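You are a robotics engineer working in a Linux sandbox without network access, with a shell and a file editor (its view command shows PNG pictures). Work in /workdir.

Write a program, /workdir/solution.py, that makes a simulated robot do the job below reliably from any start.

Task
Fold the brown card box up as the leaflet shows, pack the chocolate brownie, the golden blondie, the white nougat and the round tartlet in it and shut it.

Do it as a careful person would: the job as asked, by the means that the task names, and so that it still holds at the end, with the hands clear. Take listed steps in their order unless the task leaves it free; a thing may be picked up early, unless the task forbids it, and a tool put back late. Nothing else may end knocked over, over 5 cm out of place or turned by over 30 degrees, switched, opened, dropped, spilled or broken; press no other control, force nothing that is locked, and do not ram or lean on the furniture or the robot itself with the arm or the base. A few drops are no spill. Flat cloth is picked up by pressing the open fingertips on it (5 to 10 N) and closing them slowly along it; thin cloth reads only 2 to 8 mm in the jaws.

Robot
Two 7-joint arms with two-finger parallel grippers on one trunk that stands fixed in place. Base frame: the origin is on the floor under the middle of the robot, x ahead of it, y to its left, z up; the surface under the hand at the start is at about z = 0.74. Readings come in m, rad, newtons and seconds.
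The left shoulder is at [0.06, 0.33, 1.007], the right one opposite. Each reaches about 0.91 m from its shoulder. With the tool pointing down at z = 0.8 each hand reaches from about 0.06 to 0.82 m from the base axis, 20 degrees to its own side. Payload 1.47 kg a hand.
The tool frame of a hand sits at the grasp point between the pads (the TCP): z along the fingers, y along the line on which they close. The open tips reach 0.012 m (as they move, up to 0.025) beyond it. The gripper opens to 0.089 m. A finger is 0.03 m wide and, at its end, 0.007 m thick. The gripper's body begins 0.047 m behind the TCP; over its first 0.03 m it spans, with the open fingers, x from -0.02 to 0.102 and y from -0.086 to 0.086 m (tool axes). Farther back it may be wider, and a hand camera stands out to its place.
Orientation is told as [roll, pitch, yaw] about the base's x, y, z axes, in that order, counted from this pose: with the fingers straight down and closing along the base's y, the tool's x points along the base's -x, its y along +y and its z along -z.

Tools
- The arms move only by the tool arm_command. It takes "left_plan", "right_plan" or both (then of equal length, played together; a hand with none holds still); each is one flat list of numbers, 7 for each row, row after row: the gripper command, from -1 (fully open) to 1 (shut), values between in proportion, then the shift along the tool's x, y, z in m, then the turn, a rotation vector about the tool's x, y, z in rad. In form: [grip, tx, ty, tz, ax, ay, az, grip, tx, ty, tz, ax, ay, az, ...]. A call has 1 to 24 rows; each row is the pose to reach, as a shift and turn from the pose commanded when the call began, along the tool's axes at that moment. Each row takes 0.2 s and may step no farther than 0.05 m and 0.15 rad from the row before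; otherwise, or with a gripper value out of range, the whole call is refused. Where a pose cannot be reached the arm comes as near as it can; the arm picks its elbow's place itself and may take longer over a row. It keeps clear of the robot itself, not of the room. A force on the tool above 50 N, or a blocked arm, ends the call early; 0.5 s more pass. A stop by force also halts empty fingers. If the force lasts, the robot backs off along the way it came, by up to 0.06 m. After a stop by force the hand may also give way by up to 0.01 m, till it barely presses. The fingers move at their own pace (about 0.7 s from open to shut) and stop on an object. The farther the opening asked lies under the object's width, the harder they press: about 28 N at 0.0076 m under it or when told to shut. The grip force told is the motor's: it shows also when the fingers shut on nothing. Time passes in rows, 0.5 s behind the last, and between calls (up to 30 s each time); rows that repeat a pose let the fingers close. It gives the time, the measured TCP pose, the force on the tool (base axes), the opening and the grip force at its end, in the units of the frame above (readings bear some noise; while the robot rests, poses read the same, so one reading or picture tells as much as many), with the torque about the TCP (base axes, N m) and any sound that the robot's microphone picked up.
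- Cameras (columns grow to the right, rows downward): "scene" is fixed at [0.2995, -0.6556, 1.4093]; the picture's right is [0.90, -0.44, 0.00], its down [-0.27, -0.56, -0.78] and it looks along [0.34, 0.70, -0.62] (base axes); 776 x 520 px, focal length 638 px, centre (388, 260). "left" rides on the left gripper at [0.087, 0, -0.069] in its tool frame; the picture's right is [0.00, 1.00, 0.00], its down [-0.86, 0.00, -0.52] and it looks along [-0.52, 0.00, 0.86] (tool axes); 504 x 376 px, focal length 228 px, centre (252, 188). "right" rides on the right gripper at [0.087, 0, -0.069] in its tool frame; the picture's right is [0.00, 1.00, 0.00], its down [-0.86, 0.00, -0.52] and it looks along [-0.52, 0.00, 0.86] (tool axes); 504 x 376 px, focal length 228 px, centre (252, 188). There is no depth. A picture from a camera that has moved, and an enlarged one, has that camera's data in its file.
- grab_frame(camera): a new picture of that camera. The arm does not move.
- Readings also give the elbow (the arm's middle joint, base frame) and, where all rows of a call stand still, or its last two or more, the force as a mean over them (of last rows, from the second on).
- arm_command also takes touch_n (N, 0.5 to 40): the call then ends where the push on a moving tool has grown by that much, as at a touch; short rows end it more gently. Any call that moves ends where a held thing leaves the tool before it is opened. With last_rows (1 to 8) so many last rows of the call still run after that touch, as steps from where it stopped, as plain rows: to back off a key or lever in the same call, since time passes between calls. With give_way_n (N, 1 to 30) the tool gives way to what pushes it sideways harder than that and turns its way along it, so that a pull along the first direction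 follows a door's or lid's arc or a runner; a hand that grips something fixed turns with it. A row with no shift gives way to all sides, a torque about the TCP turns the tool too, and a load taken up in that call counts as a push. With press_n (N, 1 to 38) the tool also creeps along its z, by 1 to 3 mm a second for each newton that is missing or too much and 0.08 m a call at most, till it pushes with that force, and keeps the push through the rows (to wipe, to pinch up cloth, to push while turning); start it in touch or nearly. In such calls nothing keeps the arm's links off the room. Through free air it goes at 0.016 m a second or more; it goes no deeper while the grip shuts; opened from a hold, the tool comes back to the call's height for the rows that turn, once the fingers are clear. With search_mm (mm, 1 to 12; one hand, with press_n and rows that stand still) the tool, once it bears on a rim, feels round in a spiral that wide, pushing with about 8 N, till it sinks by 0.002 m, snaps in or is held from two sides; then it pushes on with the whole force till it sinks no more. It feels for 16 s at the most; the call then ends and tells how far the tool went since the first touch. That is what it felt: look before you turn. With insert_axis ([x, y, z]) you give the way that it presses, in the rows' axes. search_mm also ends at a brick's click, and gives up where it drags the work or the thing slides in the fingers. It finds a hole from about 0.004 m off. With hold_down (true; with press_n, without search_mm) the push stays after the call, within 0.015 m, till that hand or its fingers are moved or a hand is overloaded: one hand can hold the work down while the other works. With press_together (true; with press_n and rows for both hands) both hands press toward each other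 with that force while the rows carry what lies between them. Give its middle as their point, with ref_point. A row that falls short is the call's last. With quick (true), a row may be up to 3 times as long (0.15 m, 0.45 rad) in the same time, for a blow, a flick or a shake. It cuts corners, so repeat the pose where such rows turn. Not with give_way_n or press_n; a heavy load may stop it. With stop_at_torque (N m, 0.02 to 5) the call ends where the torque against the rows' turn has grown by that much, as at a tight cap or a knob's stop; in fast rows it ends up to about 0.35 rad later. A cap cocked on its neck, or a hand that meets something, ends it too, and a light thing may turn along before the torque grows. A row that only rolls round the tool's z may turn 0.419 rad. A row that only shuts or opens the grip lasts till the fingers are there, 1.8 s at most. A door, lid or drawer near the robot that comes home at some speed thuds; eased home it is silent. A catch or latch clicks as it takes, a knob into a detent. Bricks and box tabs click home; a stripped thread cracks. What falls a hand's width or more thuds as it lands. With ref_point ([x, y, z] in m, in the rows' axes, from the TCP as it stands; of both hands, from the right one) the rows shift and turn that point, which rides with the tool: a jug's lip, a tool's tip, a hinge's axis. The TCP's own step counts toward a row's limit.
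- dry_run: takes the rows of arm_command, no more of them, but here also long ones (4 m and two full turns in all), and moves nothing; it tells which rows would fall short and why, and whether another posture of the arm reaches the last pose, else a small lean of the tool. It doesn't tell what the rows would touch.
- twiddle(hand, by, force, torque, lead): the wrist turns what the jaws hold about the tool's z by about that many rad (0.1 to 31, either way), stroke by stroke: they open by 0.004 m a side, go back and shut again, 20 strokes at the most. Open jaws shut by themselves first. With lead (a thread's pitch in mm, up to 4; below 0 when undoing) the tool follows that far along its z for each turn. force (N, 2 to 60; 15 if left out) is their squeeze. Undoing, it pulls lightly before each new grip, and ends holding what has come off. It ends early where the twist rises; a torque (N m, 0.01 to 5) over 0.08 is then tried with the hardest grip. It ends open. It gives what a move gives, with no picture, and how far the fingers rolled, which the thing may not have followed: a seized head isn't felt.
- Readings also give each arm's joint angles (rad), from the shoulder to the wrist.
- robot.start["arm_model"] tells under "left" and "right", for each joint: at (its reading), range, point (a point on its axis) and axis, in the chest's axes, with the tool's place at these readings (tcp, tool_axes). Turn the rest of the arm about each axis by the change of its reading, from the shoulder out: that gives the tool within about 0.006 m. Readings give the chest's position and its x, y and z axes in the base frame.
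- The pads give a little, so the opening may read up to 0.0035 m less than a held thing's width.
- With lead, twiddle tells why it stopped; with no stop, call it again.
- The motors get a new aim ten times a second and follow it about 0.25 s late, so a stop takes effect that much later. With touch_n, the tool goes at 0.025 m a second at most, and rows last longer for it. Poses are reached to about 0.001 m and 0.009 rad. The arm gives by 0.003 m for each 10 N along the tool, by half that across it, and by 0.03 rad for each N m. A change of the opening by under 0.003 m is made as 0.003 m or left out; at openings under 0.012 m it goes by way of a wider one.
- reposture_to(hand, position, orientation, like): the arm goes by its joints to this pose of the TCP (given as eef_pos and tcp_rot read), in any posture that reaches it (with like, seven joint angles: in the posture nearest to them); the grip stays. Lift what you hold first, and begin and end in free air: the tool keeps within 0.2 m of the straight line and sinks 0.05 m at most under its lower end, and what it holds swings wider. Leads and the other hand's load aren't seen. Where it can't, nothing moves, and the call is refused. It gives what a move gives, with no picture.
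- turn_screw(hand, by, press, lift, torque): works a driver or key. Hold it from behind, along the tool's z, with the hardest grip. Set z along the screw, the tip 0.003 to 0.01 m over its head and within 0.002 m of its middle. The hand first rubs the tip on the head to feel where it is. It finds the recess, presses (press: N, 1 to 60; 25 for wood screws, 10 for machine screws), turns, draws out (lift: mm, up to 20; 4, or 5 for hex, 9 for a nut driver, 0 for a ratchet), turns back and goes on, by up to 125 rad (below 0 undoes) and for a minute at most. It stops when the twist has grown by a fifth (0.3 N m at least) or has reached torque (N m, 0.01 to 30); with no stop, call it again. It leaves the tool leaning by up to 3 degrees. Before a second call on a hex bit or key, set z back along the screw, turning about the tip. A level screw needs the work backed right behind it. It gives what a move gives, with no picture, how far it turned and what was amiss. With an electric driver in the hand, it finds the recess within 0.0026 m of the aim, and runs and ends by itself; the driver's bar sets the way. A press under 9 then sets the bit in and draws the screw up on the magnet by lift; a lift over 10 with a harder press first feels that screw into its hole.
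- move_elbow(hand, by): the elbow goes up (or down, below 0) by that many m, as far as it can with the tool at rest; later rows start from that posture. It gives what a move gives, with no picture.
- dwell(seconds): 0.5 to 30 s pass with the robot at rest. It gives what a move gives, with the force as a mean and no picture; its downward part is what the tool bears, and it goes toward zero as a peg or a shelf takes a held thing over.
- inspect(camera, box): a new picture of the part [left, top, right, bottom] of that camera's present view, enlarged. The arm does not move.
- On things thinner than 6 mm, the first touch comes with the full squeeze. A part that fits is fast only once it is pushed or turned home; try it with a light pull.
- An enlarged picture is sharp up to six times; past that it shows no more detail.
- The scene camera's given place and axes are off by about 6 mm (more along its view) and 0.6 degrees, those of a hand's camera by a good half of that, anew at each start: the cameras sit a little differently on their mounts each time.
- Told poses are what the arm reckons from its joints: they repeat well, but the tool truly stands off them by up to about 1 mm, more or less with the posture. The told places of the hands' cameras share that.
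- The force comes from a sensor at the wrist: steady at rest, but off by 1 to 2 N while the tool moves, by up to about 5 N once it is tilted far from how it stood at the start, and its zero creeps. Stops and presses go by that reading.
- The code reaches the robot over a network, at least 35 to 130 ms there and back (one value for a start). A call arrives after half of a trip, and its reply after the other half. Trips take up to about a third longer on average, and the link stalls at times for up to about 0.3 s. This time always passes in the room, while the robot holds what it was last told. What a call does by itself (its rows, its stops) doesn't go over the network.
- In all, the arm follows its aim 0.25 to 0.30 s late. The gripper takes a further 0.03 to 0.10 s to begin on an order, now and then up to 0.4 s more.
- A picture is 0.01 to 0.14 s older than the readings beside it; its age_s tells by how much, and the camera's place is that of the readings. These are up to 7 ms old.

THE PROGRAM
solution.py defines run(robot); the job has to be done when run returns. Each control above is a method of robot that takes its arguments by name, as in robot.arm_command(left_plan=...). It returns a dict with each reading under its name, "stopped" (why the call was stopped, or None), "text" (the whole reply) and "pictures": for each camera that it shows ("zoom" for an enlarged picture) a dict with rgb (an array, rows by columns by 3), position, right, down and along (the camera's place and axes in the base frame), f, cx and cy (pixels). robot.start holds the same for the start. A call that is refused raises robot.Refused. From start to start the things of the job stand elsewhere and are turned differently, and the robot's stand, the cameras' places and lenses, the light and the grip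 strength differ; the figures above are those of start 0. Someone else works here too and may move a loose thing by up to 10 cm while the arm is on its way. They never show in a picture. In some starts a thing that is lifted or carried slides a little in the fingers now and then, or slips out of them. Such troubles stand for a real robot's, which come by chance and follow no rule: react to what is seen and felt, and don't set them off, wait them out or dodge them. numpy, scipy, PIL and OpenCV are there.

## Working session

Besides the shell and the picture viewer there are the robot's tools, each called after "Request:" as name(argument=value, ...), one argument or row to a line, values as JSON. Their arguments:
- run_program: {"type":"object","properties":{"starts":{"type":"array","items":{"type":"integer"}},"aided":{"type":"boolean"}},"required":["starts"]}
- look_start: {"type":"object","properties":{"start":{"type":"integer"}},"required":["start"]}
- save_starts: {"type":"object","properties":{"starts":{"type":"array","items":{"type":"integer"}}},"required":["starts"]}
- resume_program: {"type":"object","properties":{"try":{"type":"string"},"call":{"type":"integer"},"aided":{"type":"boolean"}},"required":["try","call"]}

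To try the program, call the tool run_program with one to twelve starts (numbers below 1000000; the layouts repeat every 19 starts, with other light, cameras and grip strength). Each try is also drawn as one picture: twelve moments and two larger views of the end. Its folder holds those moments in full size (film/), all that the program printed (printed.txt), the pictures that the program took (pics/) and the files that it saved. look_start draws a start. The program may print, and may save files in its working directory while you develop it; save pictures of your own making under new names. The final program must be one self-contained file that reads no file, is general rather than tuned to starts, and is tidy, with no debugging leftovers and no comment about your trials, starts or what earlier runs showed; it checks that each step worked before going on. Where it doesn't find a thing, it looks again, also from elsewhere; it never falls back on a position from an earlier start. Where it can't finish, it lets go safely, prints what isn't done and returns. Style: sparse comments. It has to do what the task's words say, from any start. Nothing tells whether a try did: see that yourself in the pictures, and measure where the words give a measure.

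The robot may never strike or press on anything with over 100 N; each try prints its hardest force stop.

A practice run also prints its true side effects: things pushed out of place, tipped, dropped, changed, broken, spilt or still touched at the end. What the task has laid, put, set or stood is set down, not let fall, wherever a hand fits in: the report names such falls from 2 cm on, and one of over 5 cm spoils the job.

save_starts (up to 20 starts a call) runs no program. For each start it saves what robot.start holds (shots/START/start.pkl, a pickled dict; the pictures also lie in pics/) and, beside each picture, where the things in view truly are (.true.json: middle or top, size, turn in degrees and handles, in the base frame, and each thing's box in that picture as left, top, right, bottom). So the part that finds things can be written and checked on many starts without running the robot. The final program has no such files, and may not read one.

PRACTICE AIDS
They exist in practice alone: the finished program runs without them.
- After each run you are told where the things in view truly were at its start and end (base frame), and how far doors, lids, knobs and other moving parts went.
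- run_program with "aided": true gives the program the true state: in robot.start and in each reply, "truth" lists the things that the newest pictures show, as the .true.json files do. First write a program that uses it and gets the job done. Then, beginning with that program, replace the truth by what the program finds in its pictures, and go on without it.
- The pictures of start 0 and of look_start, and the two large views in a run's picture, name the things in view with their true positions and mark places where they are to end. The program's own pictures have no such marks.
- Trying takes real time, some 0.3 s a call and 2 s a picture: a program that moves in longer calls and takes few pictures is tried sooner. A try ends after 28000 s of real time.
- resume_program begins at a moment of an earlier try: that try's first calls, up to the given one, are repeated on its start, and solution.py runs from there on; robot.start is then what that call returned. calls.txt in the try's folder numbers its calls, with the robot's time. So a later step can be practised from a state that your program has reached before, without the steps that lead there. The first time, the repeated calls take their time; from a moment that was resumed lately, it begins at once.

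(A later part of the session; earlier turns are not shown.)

View /workdir/view/o146.png

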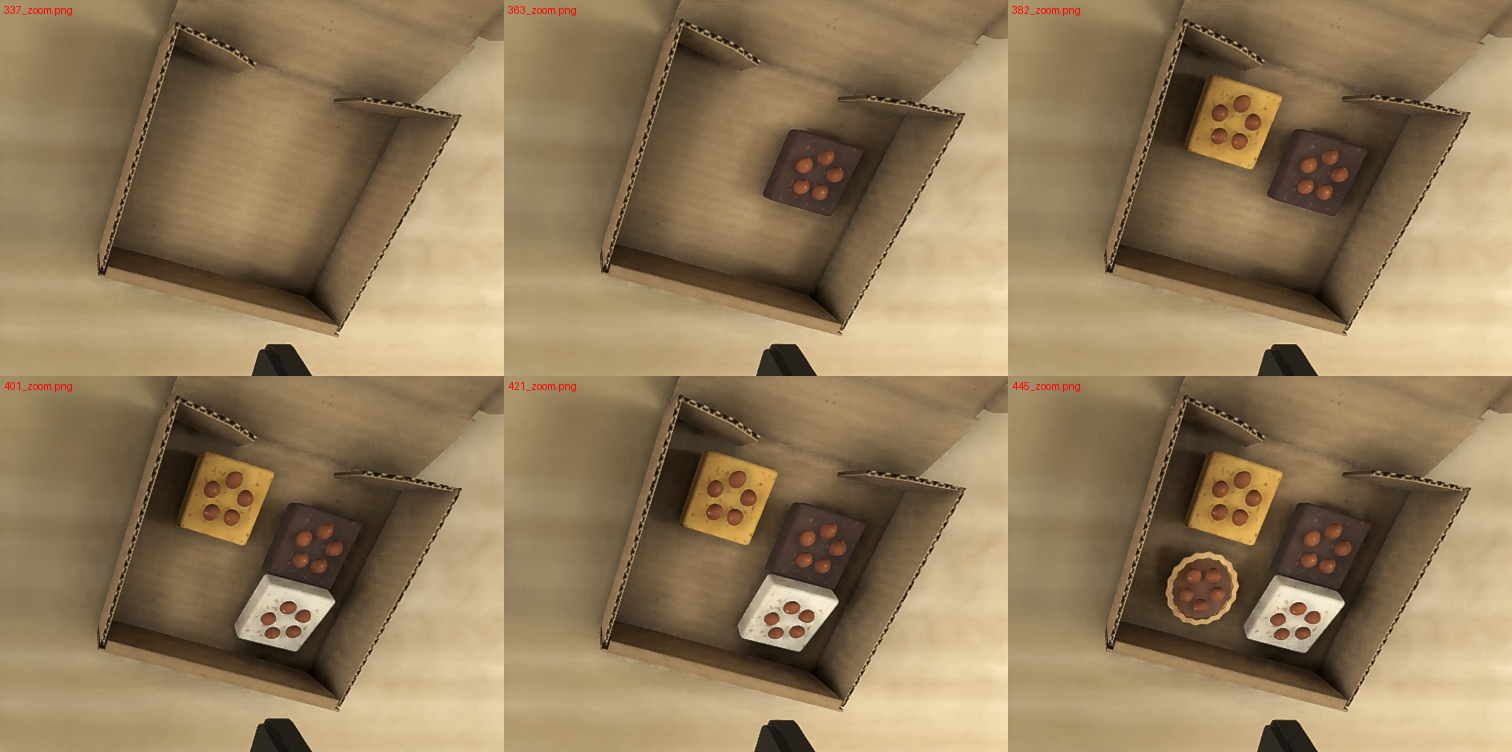

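View /workdir/view/o146b.png

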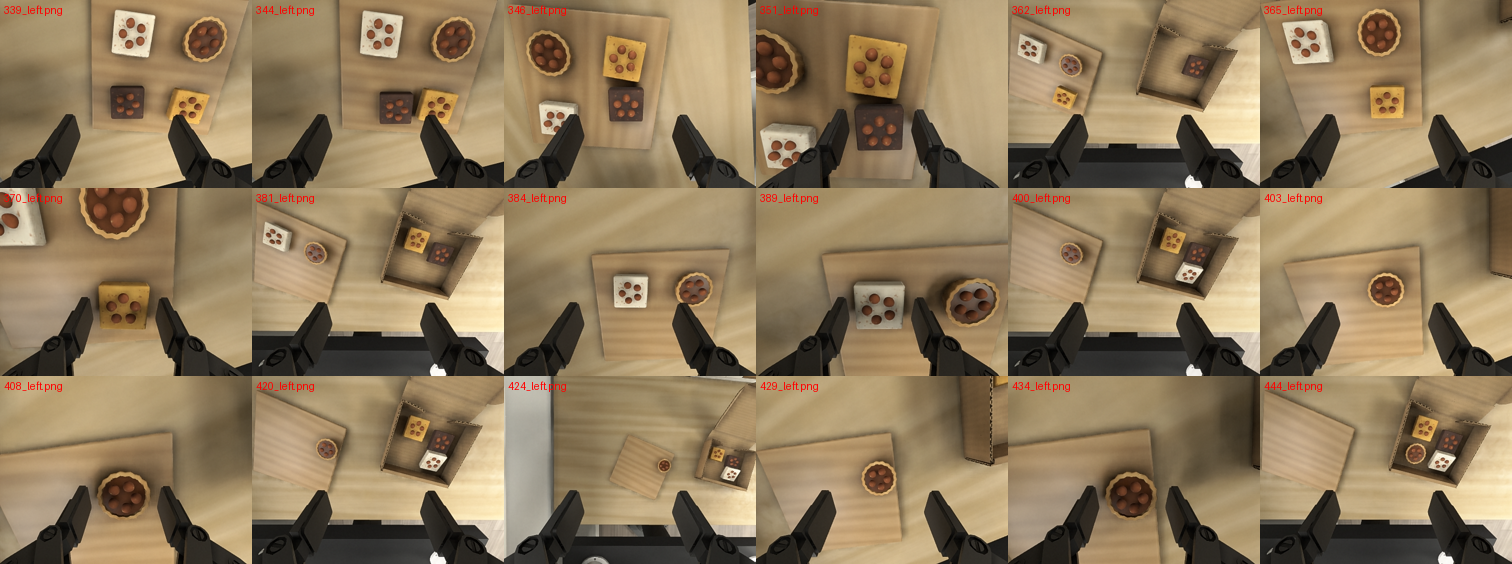

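```bash
cd /workdir && wc -l dev/a[0-7].py && grep -n "^def \|^class \|^    def " solution.py
```

```text
  290 dev/a0.py
   79 dev/a1.py
  169 dev/a2.py
   66 dev/a3.py
  207 dev/a4.py
  185 dev/a5.py
  341 dev/a6.py
   49 dev/a7.py
 1386 total
23:class Failed(Exception):
29:def vec(*a):
33:def norm(a):
37:def sin(deg):
41:def cos(deg):
45:def rot(axis, deg):
49:def wrap(deg, about=0.0, period=360):
53:def heading(v):
57:def toward(deg):
61:def shares(n):
65:def tip_reach(w):
71:def upright(camera):
76:def lean_to(direction, deg):
81:def split(R):
88:class Frame:
89:    def __init__(self, origin, yaw):
92:    def put(self, origin, yaw):
95:    def at(self, p):
98:    def local(self, p):
101:    def pose(self, tip, R, w, pad=None):
109:def pinned(point, place, yaw, tip=0.0):
119:class Rig:
122:    def __init__(self, robot):
127:    def note(self, reply):
131:    def pose(self, h):
134:    def force(self, h):
137:    def width(self, h):
140:    def squeeze(self, h):
143:    def holds(self, h):
149:    def sync(self, h):
152:    def rows(self, h, way, step):
163:    def plan(self, h, rows):
168:    def go(self, ways, step=0.04, holding=None, **options):
202:    def move(self, h, *way, **options):
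205:    def shift(self, h, d, **options):
208:    def swing(self, h, goal):
218:    def travel(self, **goals):
223:    def settle(self, **goals):
232:    def rise(self, height=0.2):
238:    def back_off(self, h):
245:    def withdraw(self):
250:    def stiffly(self, **goals):
255:    def give(self, h, force):
261:    def bear(self, h, force, zero, within=2.0):
270:    def wait(self, seconds):
273:    def reposture(self, h, p, R):
278:    def picture(self, h, box):
283:    def look(self, h, box=None, masked=True):
287:def looking(target, camera, height, lean=0.0, w=OPEN):
318:def unfold(folds):
329:def strokes(middle, along, half, look):
334:def edge_lines(folds, name):
346:def box_lines(folds):
360:def unhidden(lines, folds, eye):
377:class View:
378:    def __init__(self, picture, mount=np.zeros(6), opening=None):
387:    def remount(self, mount):
391:    def fingers(self, w):
401:    def pixel(self, P):
405:    def around(self, P):
411:    def ray(self, uv):
414:    def sample(self, image, P):
421:def grid(middle, half, step, z):
426:def blur(image, sigma):
430:def search(view, folds, middle, half, yaws, step=0.003):
456:def evidence(view, B, lines, folds, gate):
475:def nudged(B, x):
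479:def refine(views, B, folds):
493:def showing(views, B, folds, names):
500:def gauge(views, B, name, angles, edges=None):
507:def matches(view, B, lines):
514:def misses(view, B, lines, uv):
519:def fit_mounts(views, B):
526:    def mounts(x):
529:    def off(x):
549:def outline(is_round):
558:def spot_bake(view, name, middle, half, foot=BOARD):
575:def unmoved(before, after, F):
582:def free_depth(views):
594:def floor_view(view, B):
599:def landed(before, after):
613:class Box(Frame):
616:    def __init__(self):
622:def apart(F, G):
626:def overview(g, **places):
632:def find_box(g, B):
644:def find_bake(g, B, name, view=None):
654:def survey(g, B):
664:def above(B, hands=HANDS, camera=0, height=0.3):
669:def calibrate(g, B):
684:def locate(views, B):
691:def view_box(g, B, hands=HANDS):
710:def approach(g, B, poses, hands=HANDS):
728:def work_place(B):
735:def way_to(B, goal, share):
745:def pick_spots(B, frames):
762:def fingertip(h, p):
769:def drag(g, B, goal):
803:def bring(g, B):
820:def hold(g, B, h, spot, R, force):
827:def let_go(g, h, height=0.1):
832:def crease_in(g):
837:def holding(side):
841:class Crease:
844:    def __init__(self, g, B, h, point, out, length, camera):
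847:    def pad(self, u, z, tilt, w=0.04):
850:    def face(self, a, r, tilt):
853:    def ready(self, z):
856:    def lift(self, top, push=18, spring=4.4):
878:def raise_side(g, B, side):
895:def fold_ear(g, B, side, end):
902:    def outer(n, t, z=0.009):
905:    def inner(n, t, w, height=0.026):
916:def fold_ears(g, B, side):
931:def raise_front(g, B):
956:def bear_down(g, h, force, zero):
966:def roll_front(g, B):
969:    def locked():
972:    def finger(y, z, tilt, w):
1004:def lid_axes(back, lid):
1010:def slanted(out, along, slant):
1016:def on_front(B, w=0.0, off=0.0):
1021:def on_wing(B, side, back, fold, w=0.0, off=0.0):
1028:def on_tuck(B, back, fold, w=0.0, off=0.0):
1035:class Tray:
1038:    def __init__(self, g, B):
1041:    def frame(self):
1045:    def check(self):
1049:    def carry(self, goal, right=None, start=(), end=()):
1064:    def pinch(self, at):
1073:    def unpinch(self, at):
1078:    def bend_back(self, x, y):
1089:    def bend_wing(self, side):
1097:    def bend_tuck(self, *place):
1108:def bend_flaps(g, B):
1142:def grasp_frame(F, name, others=(), present=None):
1149:    def merit(G):
1156:def hover_over(g, B, name):
1176:def hold_width(name):
1182:def reach_round(g, B, name):
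1200:def carry_bake(g, B, name):
1218:def pack_bake(g, B, name):
1219:    def place():
1242:def astride(B, side, back, lid, w, rise=0.0):
1250:def before_front(B, y, z):
1255:def raise_lid(g, B):
1265:def wings_in(g, B):
1273:    def both(*steps):
1288:def behind_back(B, gap, z):
1292:def over_tuck(B, lid, ahead, rise=0.0, lean=40, w=0.026):
1299:def tuck_in(g, B):
1319:def shut_lid(g, B):
1323:def push_in(g, B):
1325:    def overhang():
1340:def lay_out(g, B):
1347:def finish(g, B):
1366:def attempt(g, B, tries, step, *args):
1379:def run(robot):
```

```bash
cd /workdir && for f in dev/a5.py dev/a6.py; do echo "=== $f"; cat $f; done | head -520
```

```text
=== dev/a5.py


# Side walls and ears

HAND_OF = {-1: 'left', 1: 'right'}
UNSURE = 45


def hold(g, B, h, spot, R, force):
    g.move(h, B.pose((*spot, 0.010), R, 0), step=0.025)
    zero = g.force(h)
    g.move(h, B.pose((*spot, 0.002), R, 0), step=0.004)
    g.bear(h, B.R @ force, zero)


def let_go(g, h, height=0.1):
    p = g.pose(h)[0]
    g.move(h, (p + Z * 0.002, None, None), (vec(p[0], p[1], TABLE + height), None, None), step=0.015)


def crease_in(g):
    """Card keeps more of a fold that is held for a while."""
    g.wait(6)


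def holding(side):
    return (-side * 0.035, 0.0), lean_to(-side * X, 20) @ upright(90 + 90 * side)


class Crease:
    """A crease on the table and the hand that works on the panel beyond it."""

    def __init__(self, g, B, h, point, out, length, camera):
        self.g, self.B, self.h, self.point, self.out, self.length, self.camera = g, B, h, point, out, length, camera

    def pad(self, u, z, tilt, w=0.04):
        return self.B.pose(self.point + self.out * u + Z * z, lean_to(self.out, tilt) @ upright(self.camera), w, self.out)

    def face(self, a, r, tilt):
        return self.pad(r * cos(a) + CARD / 2 * sin(a), r * sin(a) + CARD / 2 * (1 - cos(a)), tilt)

    def ready(self, z):
        return self.pad(self.length + 0.008, z, 5, 0.07)

    def lift(self, top, push=18, spring=4.4):
        """Press a pad against the flat panel's edge and carry the edge up by friction."""
        g, h, L, out = self.g, self.h, self.length, self.B.R @ self.out
        for _ in range(3):
            g.move(h, self.ready(0.007), step=0.025)
            zero = g.force(h)
            g.move(h, self.ready(-0.001), step=0.004)
            g.bear(h, -3 * Z, zero, 1.5)
            g.shift(h, -0.012 * out, step=0.004)
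            first = -push * out - 3 * Z
            g.bear(h, first, zero, 1.5)
            (p, R, w), way = g.cmd[h], []
            for a in (0.5, 1, 2, *range(4, top + 1, 3)):
                force = -push * (cos(a) * out + sin(a) * Z) + spring * min(1, a / 12) * (cos(a) * Z - sin(a) * out)
                way.append((p + L * ((cos(a) - 1) * out + sin(a) * Z) + g.give(h, force - first), R, w))
            g.move(h, *way, step=0.02)
            carried = norm(g.force(h) - zero) > 6
            g.move(h, self.ready(L * sin(top)), step=0.01)
            if carried:
                break


def raise_side(g, B, side):
    h, other, (spot, R) = HAND_OF[side], HAND_OF[-side], holding(side)
    c = Crease(g, B, h, vec(side * HALF_X, 0, 0), side * X, WALL, 90)
    approach(g, B, lambda: {other: B.pose((*spot, 0.09), R, 0), h: c.ready(0.08)})
    hold(g, B, other, spot, R, (side * 6, 0, -32))
    if B.folds.get(('side', side), 0) < 14:
        c.lift(44)
    g.move(h, c.pad(WALL + 0.012, 0.005, 25))
    g.move(h, c.pad(0.03, 0.010, 25), c.face(60, 0.028, 25), step=0.006)
    g.move(h, *[c.face(a, 0.03, 20) for a in np.linspace(70, 152, 8)], step=0.008)
    crease_in(g)
    g.move(h, *[c.face(a, 0.03, 20) for a in (110, 90, 70, 50)], c.pad(0.035, 0.075, 20, 0.05))
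    let_go(g, other)
    B.folds['side', side] = UNSURE
    return gauge(view_box(g, B), B, ('side', side), range(14, 100, 2)) > 70


def fold_ear(g, B, side, end):
    """Push the ear in with the back of a finger, then wipe it round onto its wall."""
    h, tight, clear = HAND_OF[side], 0.03 if end < 0 else 0.019, 0.068 if end < 0 else 0.058
    up, inward = vec(side * cos(85), 0, sin(85)), vec(-side * sin(85), 0, cos(85))
    R = lean_to(-Y, 15 if end > 0 else 0) @ upright(90)
    hinge = vec(side * HALF_X, end * (EAR_Y + 0.002), CARD / 2)

    def outer(n, t, z=0.009):
        return B.pose(hinge + (-side * n, end * t, z), lean_to(side * X, 10) @ R, 0.04, side * X)

    def inner(n, t, w, height=0.026):
        return B.pose(hinge + end * t * Y + up * height + inward * n, lean_to(side * X, 5) @ R, w, inward)

    g.move(h, outer(-0.022, 0.042, 0.085), outer(-0.022, 0.042), step=0.02)
    g.move(h, outer(0.015, 0.038), outer(0.036, 0.021), STAY, STAY, step=0.008)
    g.move(h, outer(0.015, clear, 0.015), inner(0.022, clear, 0.05), step=0.015)
    g.move(h, inner(0.026, 0.005, 0.05), inner(0.026, -0.032, 0.04), inner(tight - CARD / 2, -0.032, tight), STAY, step=0.008)
    crease_in(g)
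    g.move(h, inner(0.03, -0.03, 0.032), inner(0.03, 0.02, 0.032), inner(0.022, 0.04, 0.04), inner(0.015, 0.04, 0.04, 0.085), step=0.012)


def fold_ears(g, B, side):
    h, other, (spot, R) = HAND_OF[side], HAND_OF[-side], holding(side)
    approach(g, B, lambda: {other: B.pose((*spot, 0.09), R, 0), h: B.pose((side * 0.1, 0, 0.1), upright(90), 0.06)})
    hold(g, B, other, spot, R, (0, 0, -15))
    for end in (-1, 1):
        if B.folds.get(('ear', side, end), 0) < 74:
            fold_ear(g, B, side, end)
    let_go(g, other)
    views = view_box(g, B)
    gauge(views, B, ('side', side), range(50, 100, 2))
    return min([gauge(views, B, ('ear', side, end), range(40, 116, 3)) for end in (-1, 1)]) >= 74


# The front wall, rolled over the ears until its tabs click into the slots

def raise_front(g, B):
    h, spot, R = 'left', (0.005, 0.045), lean_to(X + Y / 2, 22) @ upright(0)
    edge = Crease(g, B, h, vec(0, -HALF_Y - 0.048, 0), -Y, 0.0485, 180)
    for _ in range(3):
        g.travel(left=edge.ready(0.1))
        approach(g, B, lambda: dict(left=edge.ready(0.1), right=B.pose((*spot, 0.09), R, 0)))
        overhang = B.edge + 0.2 - B.o[0]
        if overhang < 0.012:
            break
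        hold(g, B, 'right', spot, R, (0, 0, -8))
        g.shift('right', X * overhang + g.give('right', 3 * X), step=0.012)
        let_go(g, 'right')
        B.put(B.o + X * overhang, B.yaw)
        view_box(g, B)
    hold(g, B, 'right', spot, R, (0, -6, -32))
    edge.lift(55)
    c = Crease(g, B, h, vec(-0.035, -HALF_Y, 0), -Y, 0.0965, 180)
    g.move(h, c.pad(0.11, 0.005, 25))
    zero = g.force(h)
    g.move(h, c.pad(0.080, 0.009, 25), step=0.006)
    g.move(h, *[c.pad(0.076 * cos(a), 0.076 * sin(a), 25, 0.03) for a in range(15, 105, 8)], step=0.012)
    g.move(h, *[c.pad(-0.003 + 0.031 * cos(a), 0.053 + 0.031 * sin(a), 25, 0.025) for a in (135, 150, 165, 180)], step=0.006)
    return norm(g.force(h) - zero) > 2.5


def bear_down(g, h, force, zero):
    with suppress(Failed):
        for _ in range(18):
            missing = force - norm(g.force(h) - zero)
            if missing < 1.5:
                break
            g.shift(h, min(1, missing / 8) * (g.give(h, -4 * Z) * (1, 1, 0) - 0.003 * Z), step=0.002)
    crease_in(g)


def roll_front(g, B):
    h, clicks = 'left', g.clicks

    def locked():
        return g.clicks >= clicks + 2

    def finger(y, z, tilt, w):
        return B.pose((-0.035, y - HALF_Y, z), lean_to(-Y, tilt) @ lean_to(-X, 8) @ upright(180), w, Y)

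    g.move(h, finger(0.037, 0.056, 15, 0.003), STAY, STAY, finger(0.036, 0.055, -8, 0.003))
    g.move(h, *[finger(0.036, 0.0545, -10, w) for w in np.linspace(0.01, 0.064, 14)], STAY)
    g.move(h, finger(0.035, 0.052, 25, 0.064), finger(0.034, 0.050, 30, 0.041), step=0.003)
    let_go(g, 'right')
    for y, z in ((0.033, 0.043), (0.031, 0.036), (0.028, 0.029), (0.022, 0.023), (0.014, 0.018), (0.007, 0.014), (0, 0.01)):
        across = vec(y + 0.002, max(0, z - 0.026))
        g.move(h, finger(y, z, heading(across), norm(across)), STAY, step=0.006)
    on_rim = lambda z: B.pose((0.045, 0.004 - HALF_Y, z), lean_to(X, 15) @ upright(0), 0)
    g.travel(right=on_rim(0.09))
    g.move('right', on_rim(0.056))
    zero = g.force('right')
    for force in (40, 45, 45):
        if not locked():
            bear_down(g, 'right', force, zero)
    g.move(h, (None, None, 0.02), STAY, STAY)
    for _ in range(2):
        bear_down(g, 'right', 45, zero)
    let_go(g, 'right', 0.12)
    g.move(h, (None, None, 0.035), STAY, STAY)
    g.shift(h, Z * 0.1)
    B.folds.update({'front': 90, 'rim': 87, 'inner': 93, ('side', -1): 89, ('side', 1): 89, ('ear', -1, -1): 90, ('ear', 1, -1): 90})
    return locked()
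=== dev/a6.py


# Back wall, lid wings and tuck flap: the left hand tips the tray up, the right one bends each flap

REST = 45


def lid_axes(back, lid):
    """The lid's crease, the way along the lid and its inward normal."""
    hinge, way, _, normal = unfold({'back': back, 'lid': lid})['lid']
    return hinge, way, normal


def slanted(out, along, slant):
    """Tool axes for a pinch on a flap, the hand's back turned from the flap's way toward `along`."""
    back, camera = out * cos(slant) + along * sin(slant), along * cos(slant) - out * sin(slant)
    return np.column_stack([camera, np.cross(-back, camera), -back])


def on_front(B, w=0.0, off=0.0):
    R = lean_to(-X, 30) @ upright(0)
    return B.pose(vec(-0.03, 0.003 - HALF_Y, 0.018) - R[:, 2] * off, R, w)


def on_wing(B, side, back, fold, w=0.0, off=0.0):
    o, along, inward = lid_axes(back, 0)
    out = side * X * cos(fold) + inward * sin(fold)
    R = slanted(out, along, 45)
    return B.pose(o + side * LID_X * X + along * 0.092 + out * 0.021 - R[:, 2] * off, R, w)


def on_tuck(B, back, fold, w=0.0, off=0.0):
    o, along, inward = lid_axes(back, 0)
    out = along * cos(fold) + inward * sin(fold)
    R = slanted(out, X, 25)
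    return B.pose(o + along * LID + out * 0.016 - R[:, 2] * off, R, w)


class Tray:
    """The tray in the left hand. Its state: x and y of the front wall's foot, yaw, and how far it is tipped forward."""

    def __init__(self, g, B):
        self.g, self.B, self.state = g, B, vec(*B.at(TOE)[:2], B.yaw, 0)

    def frame(self):
        x, y, yaw, tip = self.state
        return pinned(TOE, (x, y, TABLE), yaw, tip)

    def check(self):
        if not 0.005 < self.g.width('left') < 0.014:
            raise Failed('the tray is not held')

    def carry(self, goal, right=None, start=(), end=()):
        """Move the tray while the right hand, on a flap, takes its folds from `start` to `end`."""
        self.check()
        a, b = np.r_[self.state, start], np.r_[goal, end]
        ways = {'left': [], 'right': []} if right else {'left': []}
        for t in shares(max(2, math.ceil(np.abs((b - a) / (0.02, 0.02, 5, 5, 5, 5)[:len(a)]).max()))):
            now = a + (b - a) * t
            self.state = now[:4]
            ways['left'].append(on_front(self.frame()))
            if right:
                ways['right'].append(right(self.frame(), *now[4:]))
        self.B.put(pinned(TOE, (*goal[:2], TABLE), goal[2]).o, goal[2])
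        self.g.go(ways)
        self.check()

    def pinch(self, at):
        g, F = self.g, self.frame()
        p, R, w = at(F, 0.08, 0.06)
        g.travel(right=(p + Z * 0.03, R, w))
        g.move('right', (p, R, w), at(F, 0.08, 0), step=0.025)
        g.move('right', *[at(F, w, 0) for w in (0.065, 0.05, 0.035, 0.02, 0)], STAY, STAY, STAY)
        if not 0.0015 < g.width('right') < 0.006:
            raise Failed('a flap of the lid is not in the fingers')

    def unpinch(self, at):
        F = self.frame()
        self.g.move('right', at(F, 0.03, 0), STAY, STAY, at(F, 0.03, 0.09))
        self.g.shift('right', Z * 0.06)

    def bend_back(self, x, y):
        first, back = (min(x + 0.03, max(x, self.B.far - 0.4)), y, -115), REST if 'back' in self.B.folds else -3
        self.carry((*first, 0))
        self.carry((*first, max(0, 42 - back)))
        self.pinch(lambda F, w, off: on_wing(F, 1, back, 10, w, off))
        wall = lambda F, fold: on_wing(F, 1, fold, 10)
        self.carry((*first, 0), wall, [back], [90])
        self.B.folds['back'] = 40
        crease_in(self.g)
        self.carry((x, y, -100, 30), wall, [90], [REST])

    def bend_wing(self, side):
        wing = lambda F, fold: on_wing(F, side, REST, fold)
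        self.carry(self.state, wing, [10], [95])
        self.B.folds['wing', side] = 54
        crease_in(self.g)
        self.carry(self.state, wing, [95], [57])
        self.unpinch(lambda F, w, off: on_wing(F, side, REST, 57, w, off))

    def bend_tuck(self, *place):
        self.carry((*place, 40))
        self.pinch(lambda F, w, off: on_tuck(F, REST, 5, w, off))
        self.carry((*place, 10), on_tuck, [REST, 5], [REST, 75])
        self.carry((*place, 0), on_tuck, [REST, 75], [42, 120])
        self.B.folds['tuck'] = 70
        crease_in(self.g)
        self.carry((*place, 0), on_tuck, [42, 120], [42, 70])
        self.unpinch(lambda F, w, off: on_tuck(F, 42, 70, w, off))


def bend_flaps(g, B):
    x, y = max(B.edge + 0.04, min(0.42, B.far - 0.4)), min(-0.15, B.side - 0.1)
    view_box(g, B)
    g.settle(right=PARKED['right'])
    approach(g, B, lambda: dict(left=on_front(B, 0.035, 0.11)), ['left'])
    g.move('left', on_front(B, 0.035), step=0.02)
    g.move('left', on_front(B), STAY, STAY, STAY)
    tray = Tray(g, B)
    try:
        if ('wing', 1) not in B.folds:
            tray.bend_back(x, y)
            tray.bend_wing(1)
        if ('wing', -1) not in B.folds:
            tray.carry((x, -0.25, -85, 38))
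            tray.pinch(lambda F, w, off: on_wing(F, -1, REST, 10, w, off))
            tray.bend_wing(-1)
        if 'tuck' not in B.folds:
            tray.bend_tuck(x, min(y, -0.18), -95)
    except Failed:
        g.back_off('right')
        tray.carry((*tray.state[:3], 0))
        raise
    tray.carry((min(x, max(0.42, B.edge + 0.012)), min(-0.15, B.side - 0.125), -105, 0))
    g.move('left', on_front(B, 0.03), STAY, STAY, on_front(B, 0.03, 0.09))
    g.settle(right=PARKED['right'])
    B.floor = floor_view(view_box(g, B, ['left'])[0], B)
    return True


# Packing

GRASP = lean_to(-Y, 15) @ upright(90)


def grasp_frame(F, name, others=(), present=None):
    """The bake's frame, turned so that the fingers clear its neighbours and the arm reaches it; a close call goes to the present turn."""
    size, is_round, _ = BAKES[name]
    easy = heading(F.o[:2] - SHOULDER['left']) - 90
    if present is not None:
        easy += 0.25 * (present - easy)

    def merit(G):
        room = [norm((G.at((s * (size / 2 + 0.012), 0, 0)) - p)[:2]) for s in (-1, 1) for p in others]
        return min(room + [0.055]) - 0.00005 * abs(G.yaw - easy)

    return max((Frame(F.o, wrap(F.yaw + a, easy, 180)) for a in range(0, 180, 15 if is_round else 90)), key=merit)


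def hover_over(g, B, name):
    G, others = grasp_frame(B.bakes[name], name), {}
    for _ in range(6):
        g.travel(left=G.pose((0, 0, 0.07), GRASP, OPEN))
        view = g.look('left')
        F, fit = max((spot_bake(view, name, G.o, 0.12, foot) for foot in (BOARD, FLOOR)), key=lambda found: found[1])
        if fit < 0.55:
            G, others = grasp_frame(find_bake(g, B, name), name), {}
            continue
        for other in BAKES.keys() - {name}:
            N, fit = spot_bake(view, other, F.o, 0.08, F.o[2])
            if fit > 0.5 and norm(N.o - F.o) > 0.04:
                others[other] = N.o
        was, G = G, grasp_frame(F, name, others.values(), G.yaw)
        B.bakes[name] = G
        if norm((G.o - was.o)[:2]) < 0.012 and abs(G.yaw - was.yaw) < 20:
            return G, view
    raise Failed(f'the {name} cannot be made out from near by')


def hold_width(name):
    """An opening that holds a bake without denting it."""
    size, is_round, _ = BAKES[name]
    return size - (0.0068 if is_round else 0.0055)


def reach_round(g, B, name):
    """Set the open fingers down on both sides of a bake and feel for the board; gives the bake's frame on what it lies on."""
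    w, earlier = BAKES[name][0] + 0.018, []
    for _ in range(5):
        F, view = hover_over(g, B, name)
        F.o[2] = BOARD
        g.move('left', F.pose((0, 0, 0.045), GRASP, w), STAY, STAY, F.pose((0, 0, 0.036), GRASP, w), step=0.015)
        if not g.move('left', F.pose((0, 0, 0.008), GRASP, w), step=0.004, touch_n=3):
            if not g.move('left', F.pose((0, 0, 0), GRASP, w), step=0.001, touch_n=3):
                F.o[2] = FLOOR
            g.move('left', (*F.pose((0, 0, 0.006), GRASP, hold_width(name))[:2], w))
            if unmoved(view, g.look('left', masked=False), F) or any(norm(F.o - p) < 0.004 for p in earlier):
                return F
            earlier = [F.o]
        g.shift('left', Z * 0.06, step=0.015)
    raise Failed(f'the fingers do not get round the {name}')


def carry_bake(g, B, name):
    """Carry a bake low to a free place; if it is lost on the way, the hand is lowered and opened where it is."""
    h, place = 'left', B.free[0]
    F, w, R = reach_round(g, B, name), hold_width(name), lean_to(-np.sign(place[0]) * X, 6) @ GRASP
    g.move(h, (None, None, w))
    with suppress(Failed):
        clear = 0.068 if F.o[2] == FLOOR else 0.053
        g.move(h, F.pose((0, 0, 0.02), GRASP, w), F.pose((0, 0, TABLE + clear - F.o[2]), GRASP, w), step=0.012, holding=h)
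        way = [B.pose((x, place[1], z), R, w) for x, z in ((-0.16, clear), (-0.135, 0.068), (place[0], 0.068))]
        g.move(h, *g.swing(h, way[0]), *way[1:], STAY, holding=h)
    with suppress(Failed):
        g.shift(h, Z * (B.pose(0.014 * Z, R, w)[0] - g.cmd[h][0]), step=0.005, touch_n=4, holding=h)
    p, S = g.pose(h)
    B.bakes[name] = Frame((*(p + S[:, 2] * tip_reach(w))[:2], FLOOR), split(S)[1] - 90)
    g.move(h, (None, None, BAKES[name][0] + 0.005), STAY, STAY)
    g.shift(h, -0.075 * S[:, 2], step=0.015)


def pack_bake(g, B, name):
    def place():
        return next((p for p in B.free if norm(B.local(B.bakes[name].o)[:2] - p) < 0.018), None)

    if not place():
        carry_bake(g, B, name)
    floor = floor_view(view_box(g, B, ['left'])[0], B)
    at = landed(B.floor, floor)
    if at is None:
        B.bakes[name] = find_bake(g, B, name)
        return False
    B.bakes[name].o[:2] = B.at(at)[:2]
    if not place():
        return False
    B.free.remove(place())
    B.floor = floor
    return True


# Shutting

LID_EDGES = [('wing', -1), ('wing', 1), 'tuck']


def astride(B, side, back, lid, w, rise=0.0):
    """A hand over the lid's side edge: its inner fingertip on the lid, the outer one beside the wing."""
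    o, along, inward = lid_axes(back, lid)
    touch = o + along * LID - Z * 0.015 if back + lid < 90 else o + along * (LID - 0.02)
    R = lean_to(side * X, 38) @ upright(90 - 10 * side)
    return B.pose(touch - inward * CARD / 2 + vec(side * 0.047, 0.015, rise), R, w, -side * X)


def before_front(B, y, z):
    R = lean_to(-Y, 40) @ upright(90)
    return B.pose(vec(0.02, y, z) - R[:, 0] * HALF_FINGER, R, 0.078)


def raise_lid(g, B):
    approach(g, B, lambda: dict(left=before_front(B, -0.11, 0.12), right=astride(B, 1, 30, 0, 0.08, 0.13)))
    g.go({'left': [before_front(B, -0.095, 0.04), before_front(B, -0.079, 0.04)], 'right': [astride(B, 1, 30, 0, 0.08)]}, step=0.02)
    g.move('right', *[astride(B, 1, 30 + 60 * t, 8 * t, 0.08) for t in np.linspace(0, 1, 10)])
    g.move('right', *[astride(B, 1, 90, a, 0.08) for a in range(12, 45, 4)])
    crease_in(g)
    g.move('right', *[astride(B, 1, 90, a, 0.08) for a in (40, 36)])
    B.folds.update(back=88, lid=36)


def wings_in(g, B):
    view_box(g, B)
    raise_lid(g, B)
    p, R, w = astride(B, -1, 90, 36, 0.08)
    g.move('left', before_front(B, -0.11, 0.06), B.pose((-0.15, -0.14, 0.1), lean_to(-X - Y, 25) @ upright(90), 0.08),
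           (p + B.R @ (-0.03, 0.02, 0.04), R, w))
    g.move('left', astride(B, -1, 90, 36, 0.08), step=0.015)

    def both(*steps):
        g.go({h: [(p + g.give(h, B.R @ X * -side * push), R, w)
                  for lid, opening, push in steps for p, R, w in [astride(B, side, 90, lid, opening)]]
              for side, h in HAND_OF.items()})

    both(*[(36, w, push) for w, push in ((0.072, 0), (0.064, 1), (0.058, 2), (0.053, 4), (0.048, 6), (0.048, 6), (0.048, 6))],
         *[(a, 0.048, 6) for a in np.linspace(37, 70, 16)])
    crease_in(g)
    both((70, 0.052, 3), (70, 0.058, 0), (70, 0.064, 0))
    g.go({h: [(g.cmd[h][0] + B.R @ (side * 0.03, 0, 0.1), None, None)] for side, h in HAND_OF.items()}, step=0.02)
    B.put(B.at(-0.02 * Y), B.yaw)
    B.folds.update({'back': 91, 'lid': 68, ('wing', -1): 87, ('wing', 1): 87})
    return gauge(view_box(g, B), B, 'lid', range(40, 92), LID_EDGES) > 60


def behind_back(B, gap, z):
    return B.pose((0, HALF_Y + CARD / 2 + HALF_FINGER + gap, z), lean_to(X, 5) @ upright(90), 0.07)


def over_tuck(B, lid, ahead, rise=0.0, lean=40, w=0.026):
    """The left hand over the lid's front edge: one fingertip on the lid, the other before the tuck."""
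    o, along, _ = lid_axes(90, lid)
    tip = o + along * LID + vec(0, 0.0185 - ahead, rise + CARD / 2 + 0.0185 * along[2] / along[1])
    return B.pose(tip, lean_to(-Y, lean) @ upright(0), w, Y)


def tuck_in(g, B):
    """Bend the tuck in behind the front wall and, without leaving the lid, press that down."""
    lid = min(B.folds['lid'], 75)
    approach(g, B, lambda: dict(right=behind_back(B, 0.02, 0.15), left=over_tuck(B, lid + 2, 0.06, 0.08)))
    stop = behind_back(B, -0.001, 0.015)
    g.go({'right': [behind_back(B, 0.02, 0.015), stop], 'left': [over_tuck(B, lid, 0.06, 0.004)]}, step=0.02)
    g.move('left', over_tuck(B, lid, 0.02, 0.004), step=0.008)
    g.stiffly(left=over_tuck(B, lid + 2, -0.005), right=stop)
    lead = g.cmd['left'][0] - over_tuck(B, lid + 2, -0.005)[0]
    g.move('left', *[(over_tuck(B, a, -0.005)[0] + lead, None, None) for a in np.linspace(lid + 3, 80, 4)], step=0.004)
    g.go({'left': [over_tuck(B, 81, -0.005, 0, lean, w) for lean, w in ((35, 0.03), (28, 0.033), (22, 0.04), (20, 0.048), (20, 0.055))],
          'right': [behind_back(B, 0.02, 0.02), behind_back(B, 0.03, 0.06)]}, step=0.008)
    g.move('left', over_tuck(B, 96, -0.005, 0, 20, 0.055), step=0.004, touch_n=8)
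    crease_in(g)
    g.shift('left', Z * 0.04, step=0.008)
    B.folds.update(lid=89, tuck=91)
    views = view_box(g, B)
    return gauge(views, B, 'lid', range(60, 94), LID_EDGES) > 85 and showing(views, B, B.folds, ['rim']) > 0.3


def shut_lid(g, B):
    return (B.folds.get('lid', 0) > 60 or wings_in(g, B)) and tuck_in(g, B)


def push_in(g, B):
    """Slide the shut box in from the table's edge, if it stands over that."""
    def overhang():
        return B.edge - min(B.at(TOE + side * HALF_X * X)[0] for side in HAND_OF)

    if overhang() > -0.005:
        g.settle(right=PARKED['right'])
```

```bash
cd /workdir && sed -n 1,290p solution.py
```

```text
"""Fold the card box from its flat blank, pack the four bakes in it and shut it."""
import math
import re
from contextlib import suppress

import cv2
import numpy as np
from scipy.ndimage import maximum_filter1d
from scipy.optimize import least_squares
from scipy.spatial.transform import Rotation as Rot

X, Y, Z = np.eye(3)
TABLE = 0.74
DOWN = np.diag([-1.0, 1.0, -1.0])
OPEN = 0.0888
HALF_FINGER = 0.015
CAMERA = np.array([0.087, 0, -0.069])
HANDS = ('left', 'right')
SHOULDER = {'left': (0.06, 0.33), 'right': (0.06, -0.33)}
STAY = (None, None, None)


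class Failed(Exception):
    pass


# Geometry; all angles are in degrees.

def vec(*a):
    return np.array(a, float)


def norm(a):
    return float(np.linalg.norm(a))


def sin(deg):
    return math.sin(math.radians(deg))


def cos(deg):
    return math.cos(math.radians(deg))


def rot(axis, deg):
    return Rot.from_rotvec(axis / norm(axis) * math.radians(deg)).as_matrix()


def wrap(deg, about=0.0, period=360):
    return (deg - about + period / 2) % period - period / 2 + about


def heading(v):
    return math.degrees(math.atan2(v[1], v[0]))


def toward(deg):
    return vec(cos(deg), sin(deg), 0)


def shares(n):
    return np.arange(1, n + 1) / n


def tip_reach(w):
    """How far the fingertips stand beyond the grasp point at an opening."""
    return float(np.interp(w, [0, 0.02, 0.04, 0.05, 0.06, 0.075, OPEN],
                           [0.0245, 0.0252, 0.0245, 0.0232, 0.0215, 0.0178, 0.0130]))


def upright(camera):
    """Tool axes with the fingers down and the camera toward a heading."""
    return rot(Z, camera + 180) @ DOWN


def lean_to(direction, deg):
    """The turn that tips the hand's back from the vertical toward a level direction."""
    return rot(np.cross(Z, direction), deg)


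def split(R):
    """Tool axes as a lean (rotation vector) and the heading of the camera."""
    axis = np.cross(Z, -R[:, 2])
    lean = axis / max(norm(axis), 1e-9) * math.atan2(norm(axis), -R[2, 2])
    return lean, heading(Rot.from_rotvec(-lean).apply(R[:, 0]))


class Frame:
    def __init__(self, origin, yaw):
        self.put(origin, yaw)

    def put(self, origin, yaw):
        self.o, self.yaw, self.R = np.array(origin, float), yaw, rot(Z, yaw)

    def at(self, p):
        return self.o + np.asarray(p) @ self.R.T

    def local(self, p):
        return (p - self.o) @ self.R

    def pose(self, tip, R, w, pad=None):
        """The hand pose that puts the middle of the tips, or the pad edge of the finger toward `pad`, at `tip`."""
        p = np.asarray(tip, float) - R[:, 2] * tip_reach(w)
        if pad is not None:
            p = p - R[:, 1] * math.copysign(w / 2, R[:, 1] @ pad)
        return self.at(p), self.R @ R, w


def pinned(point, place, yaw, tip=0.0):
    """The frame that has its own `point` at `place`, tipped about its x axis."""
    F = Frame(place, yaw)
    F.R = F.R @ rot(X, tip)
    F.o = F.at(-point)
    return F


# The arms

class Rig:
    """Both arms, driven by ways: lists of (position, axes, opening) in the base frame, None for no change."""

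    def __init__(self, robot):
        self.robot, self.last, self.clicks = robot, robot.start, 0
        self.cmd = {h: [*self.pose(h), self.width(h)] for h in HANDS}
        self.mount = {h: np.zeros(6) for h in HANDS}

    def note(self, reply):
        self.last = reply
        self.clicks += sum(line.count('click') for line in reply['text'].splitlines() if line.startswith('heard'))

    def pose(self, h):
        return np.array(self.last[h + '_eef_pos']), Rot.from_euler('xyz', self.last[h + '_tcp_rot']).as_matrix() @ DOWN

    def force(self, h):
        return np.array(self.last[h + '_ft_force'])

    def width(self, h):
        return self.last[h + '_grip_width']

    def squeeze(self, h):
        return self.last[h + '_grip_force']

    def holds(self, h):
        for _ in range(2):
            if self.squeeze(h) < 0.7:
                self.wait(0.5)
        return self.squeeze(h) >= 0.7

    def sync(self, h):
        self.cmd[h][:2] = self.pose(h)

    def rows(self, h, way, step):
        p, R, w = self.cmd[h]
        out = []
        for q, S, v in way:
            q, S, v = p if q is None else q, R if S is None else S, w if v is None else v
            turn = Rot.from_matrix(R.T @ S).as_rotvec()
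            for t in shares(max(1, math.ceil(max(norm(q - p) / step, norm(turn) / 0.14) - 1e-6))):
                out.append((p + (q - p) * t, R @ Rot.from_rotvec(turn * t).as_matrix(), w + (v - w) * t))
            p, R, w = q, S, v
        return out

    def plan(self, h, rows):
        p, R, _ = self.cmd[h]
        return [float(x) for q, S, w in rows
                for x in (np.clip(1 - 2 * w / OPEN, -1, 1), *(R.T @ (q - p)), *Rot.from_matrix(R.T @ S).as_rotvec())]

    def go(self, ways, step=0.04, holding=None, **options):
        """Play the ways of one or both hands; true if a touch that was asked for ended them."""
        for _ in range(60):
            if holding and not self.holds(holding):
                raise Failed('a thing has slipped out of the fingers')
            plans = {h: self.rows(h, way, step) for h, way in ways.items()}
            wide = any(np.trace(self.cmd[h][1].T @ row[1]) < -0.7 for h in plans for row in plans[h][:24])
            n = min(max(map(len, plans.values())), 18 if wide else 24)
            part = {h: (rows + rows[-1:] * n)[:n] for h, rows in plans.items()}
            self.note(self.robot.arm_command(**{h + '_plan': self.plan(h, rows) for h, rows in part.items()}, **options))
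            text, why, short = self.last['text'], self.last['stopped'], 0
            row = re.search(r'row (\d+)', why or '')
            n = min(n, int(row.group(1))) if row else n
            for h, rows in part.items():
                self.cmd[h] = list(rows[n - 1])
                if why or h + ' hand out of reach' in text:
                    self.sync(h)
                    short = max(short, norm(self.cmd[h][0] - rows[-1][0]))
            # A stop also ends the push of a hand that was holding the work down.
            relaxed = {h: [tuple(self.cmd[h])] for h in HANDS
                       if why and h not in ways and norm(self.cmd[h][0] - self.pose(h)[0]) > 0.003}
            for h in relaxed:
                self.sync(h)
            if why and 'left the tool' not in why:
                if 'touch_n' in options:
                    return True
                raise Failed('a hand has run into something')
            if not why and all(len(rows) <= n for rows in plans.values()):
                if short > 0.012:
                    raise Failed('an arm does not reach')
                return False
            ways = {**relaxed, **{h: rows[n:] or rows[-1:] for h, rows in plans.items()}}
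        raise Failed('a move does not come to its end')

    def move(self, h, *way, **options):
        return self.go({h: way}, **options)

    def shift(self, h, d, **options):
        return self.move(h, (self.cmd[h][0] + d, None, None), **options)

    def swing(self, h, goal):
        """A straight way to a pose, rolling the way round that the wrist has room for."""
        (p, R, w), (q, S, v) = self.cmd[h], goal
        (lean0, turn0), (lean1, turn1) = split(R), split(S)
        roll = math.degrees(self.last[h + '_joint angles'][6]) * (1 if h == 'left' else -1)
        turn0 = wrap(turn0, heading(p[:2] - SHOULDER[h]) + roll)
        turn1 = wrap(turn1, heading(q[:2] - SHOULDER[h]))
        return [(p + (q - p) * t, Rot.from_rotvec(lean0 + (lean1 - lean0) * t).as_matrix() @ upright(turn0 + (turn1 - turn0) * t),
                 w + (v - w) * t) for t in shares(max(1, math.ceil(abs(turn1 - turn0) / 40)))]

    def travel(self, **goals):
        self.go({h: self.swing(h, goal) + [STAY] for h, goal in goals.items()})
        for h in goals:
            self.sync(h)

    def settle(self, **goals):
        """Travel through free air and take up the easy posture, out of which the arms wind themselves as they work."""
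        self.rise()
        with suppress(Failed):
            self.travel(**goals)
        for h, (p, R, _) in goals.items():
            with suppress(self.robot.Refused):
                self.reposture(h, p, R)

    def rise(self, height=0.2):
        low = [h for h in HANDS if self.pose(h)[0][2] < TABLE + height - 0.01]
        if low:
            with suppress(Failed):
                self.go({h: [(vec(*self.pose(h)[0][:2], TABLE + height), None, None)] for h in low}, step=0.025)

    def back_off(self, h):
        """Let go and draw the hand back along its fingers."""
        self.sync(h)
        p, R, _ = self.cmd[h]
        with suppress(Failed, self.robot.Refused):
            self.move(h, (None, None, min(OPEN, self.width(h) + 0.015)), STAY, STAY, (p - R[:, 2] * 0.06, None, None), step=0.015)

    def withdraw(self):
        for h in HANDS:
            self.back_off(h)
        self.rise()

    def stiffly(self, **goals):
        """Go to poses under load, making up for what the arms give."""
        self.go({h: [goal, STAY] for h, goal in goals.items()}, step=0.006)
        self.go({h: [(2 * p - self.pose(h)[0], None, None)] for h, (p, _, _) in goals.items()}, step=0.006)

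    def give(self, h, force):
        """How far the command has to lead the hand for it to push with `force`."""
        r = self.cmd[h][0] - (*SHOULDER[h], 1.007)
        along = r * (r @ force) / (r @ r)
        return 0.00035 * along + 0.0021 * (r @ r) * (force - along)

    def bear(self, h, force, zero, within=2.0):
        """With the hand in touch, bring its push to `force`; gives the push reached."""
        for _ in range(6):
            missing = force - (zero - self.force(h))
            if norm(missing) < within:
                break
            self.shift(h, 0.9 * self.give(h, missing), step=0.006)
        return zero - self.force(h)

    def wait(self, seconds):
        self.note(self.robot.dwell(seconds=seconds))

    def reposture(self, h, p, R):
        self.last = self.robot.reposture_to(hand=h, position=list(map(float, p)), like=[-0.5, 0.5, 0.8, 1.6, -0.4, 1.3, 0.0],
                                            orientation=Rot.from_matrix(R @ DOWN).as_euler('xyz').tolist())
        self.sync(h)

    def picture(self, h, box):
        if box:
            return self.robot.inspect(camera=h, box=box)['pictures']['zoom']
        return self.robot.grab_frame(camera=h)['pictures'][h]

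    def look(self, h, box=None, masked=True):
        return View(self.picture(h, box), self.mount[h], self.width(h) if masked else None)


def looking(target, camera, height, lean=0.0, w=OPEN):
    """A hand pose whose camera stands `height` over `target` and shows it clear of the fingers."""
    R = lean_to(-toward(camera), lean) @ upright(camera)
    return target + height * (Z + toward(camera) * sin(16 - lean)) - R @ CAMERA, R, w
```

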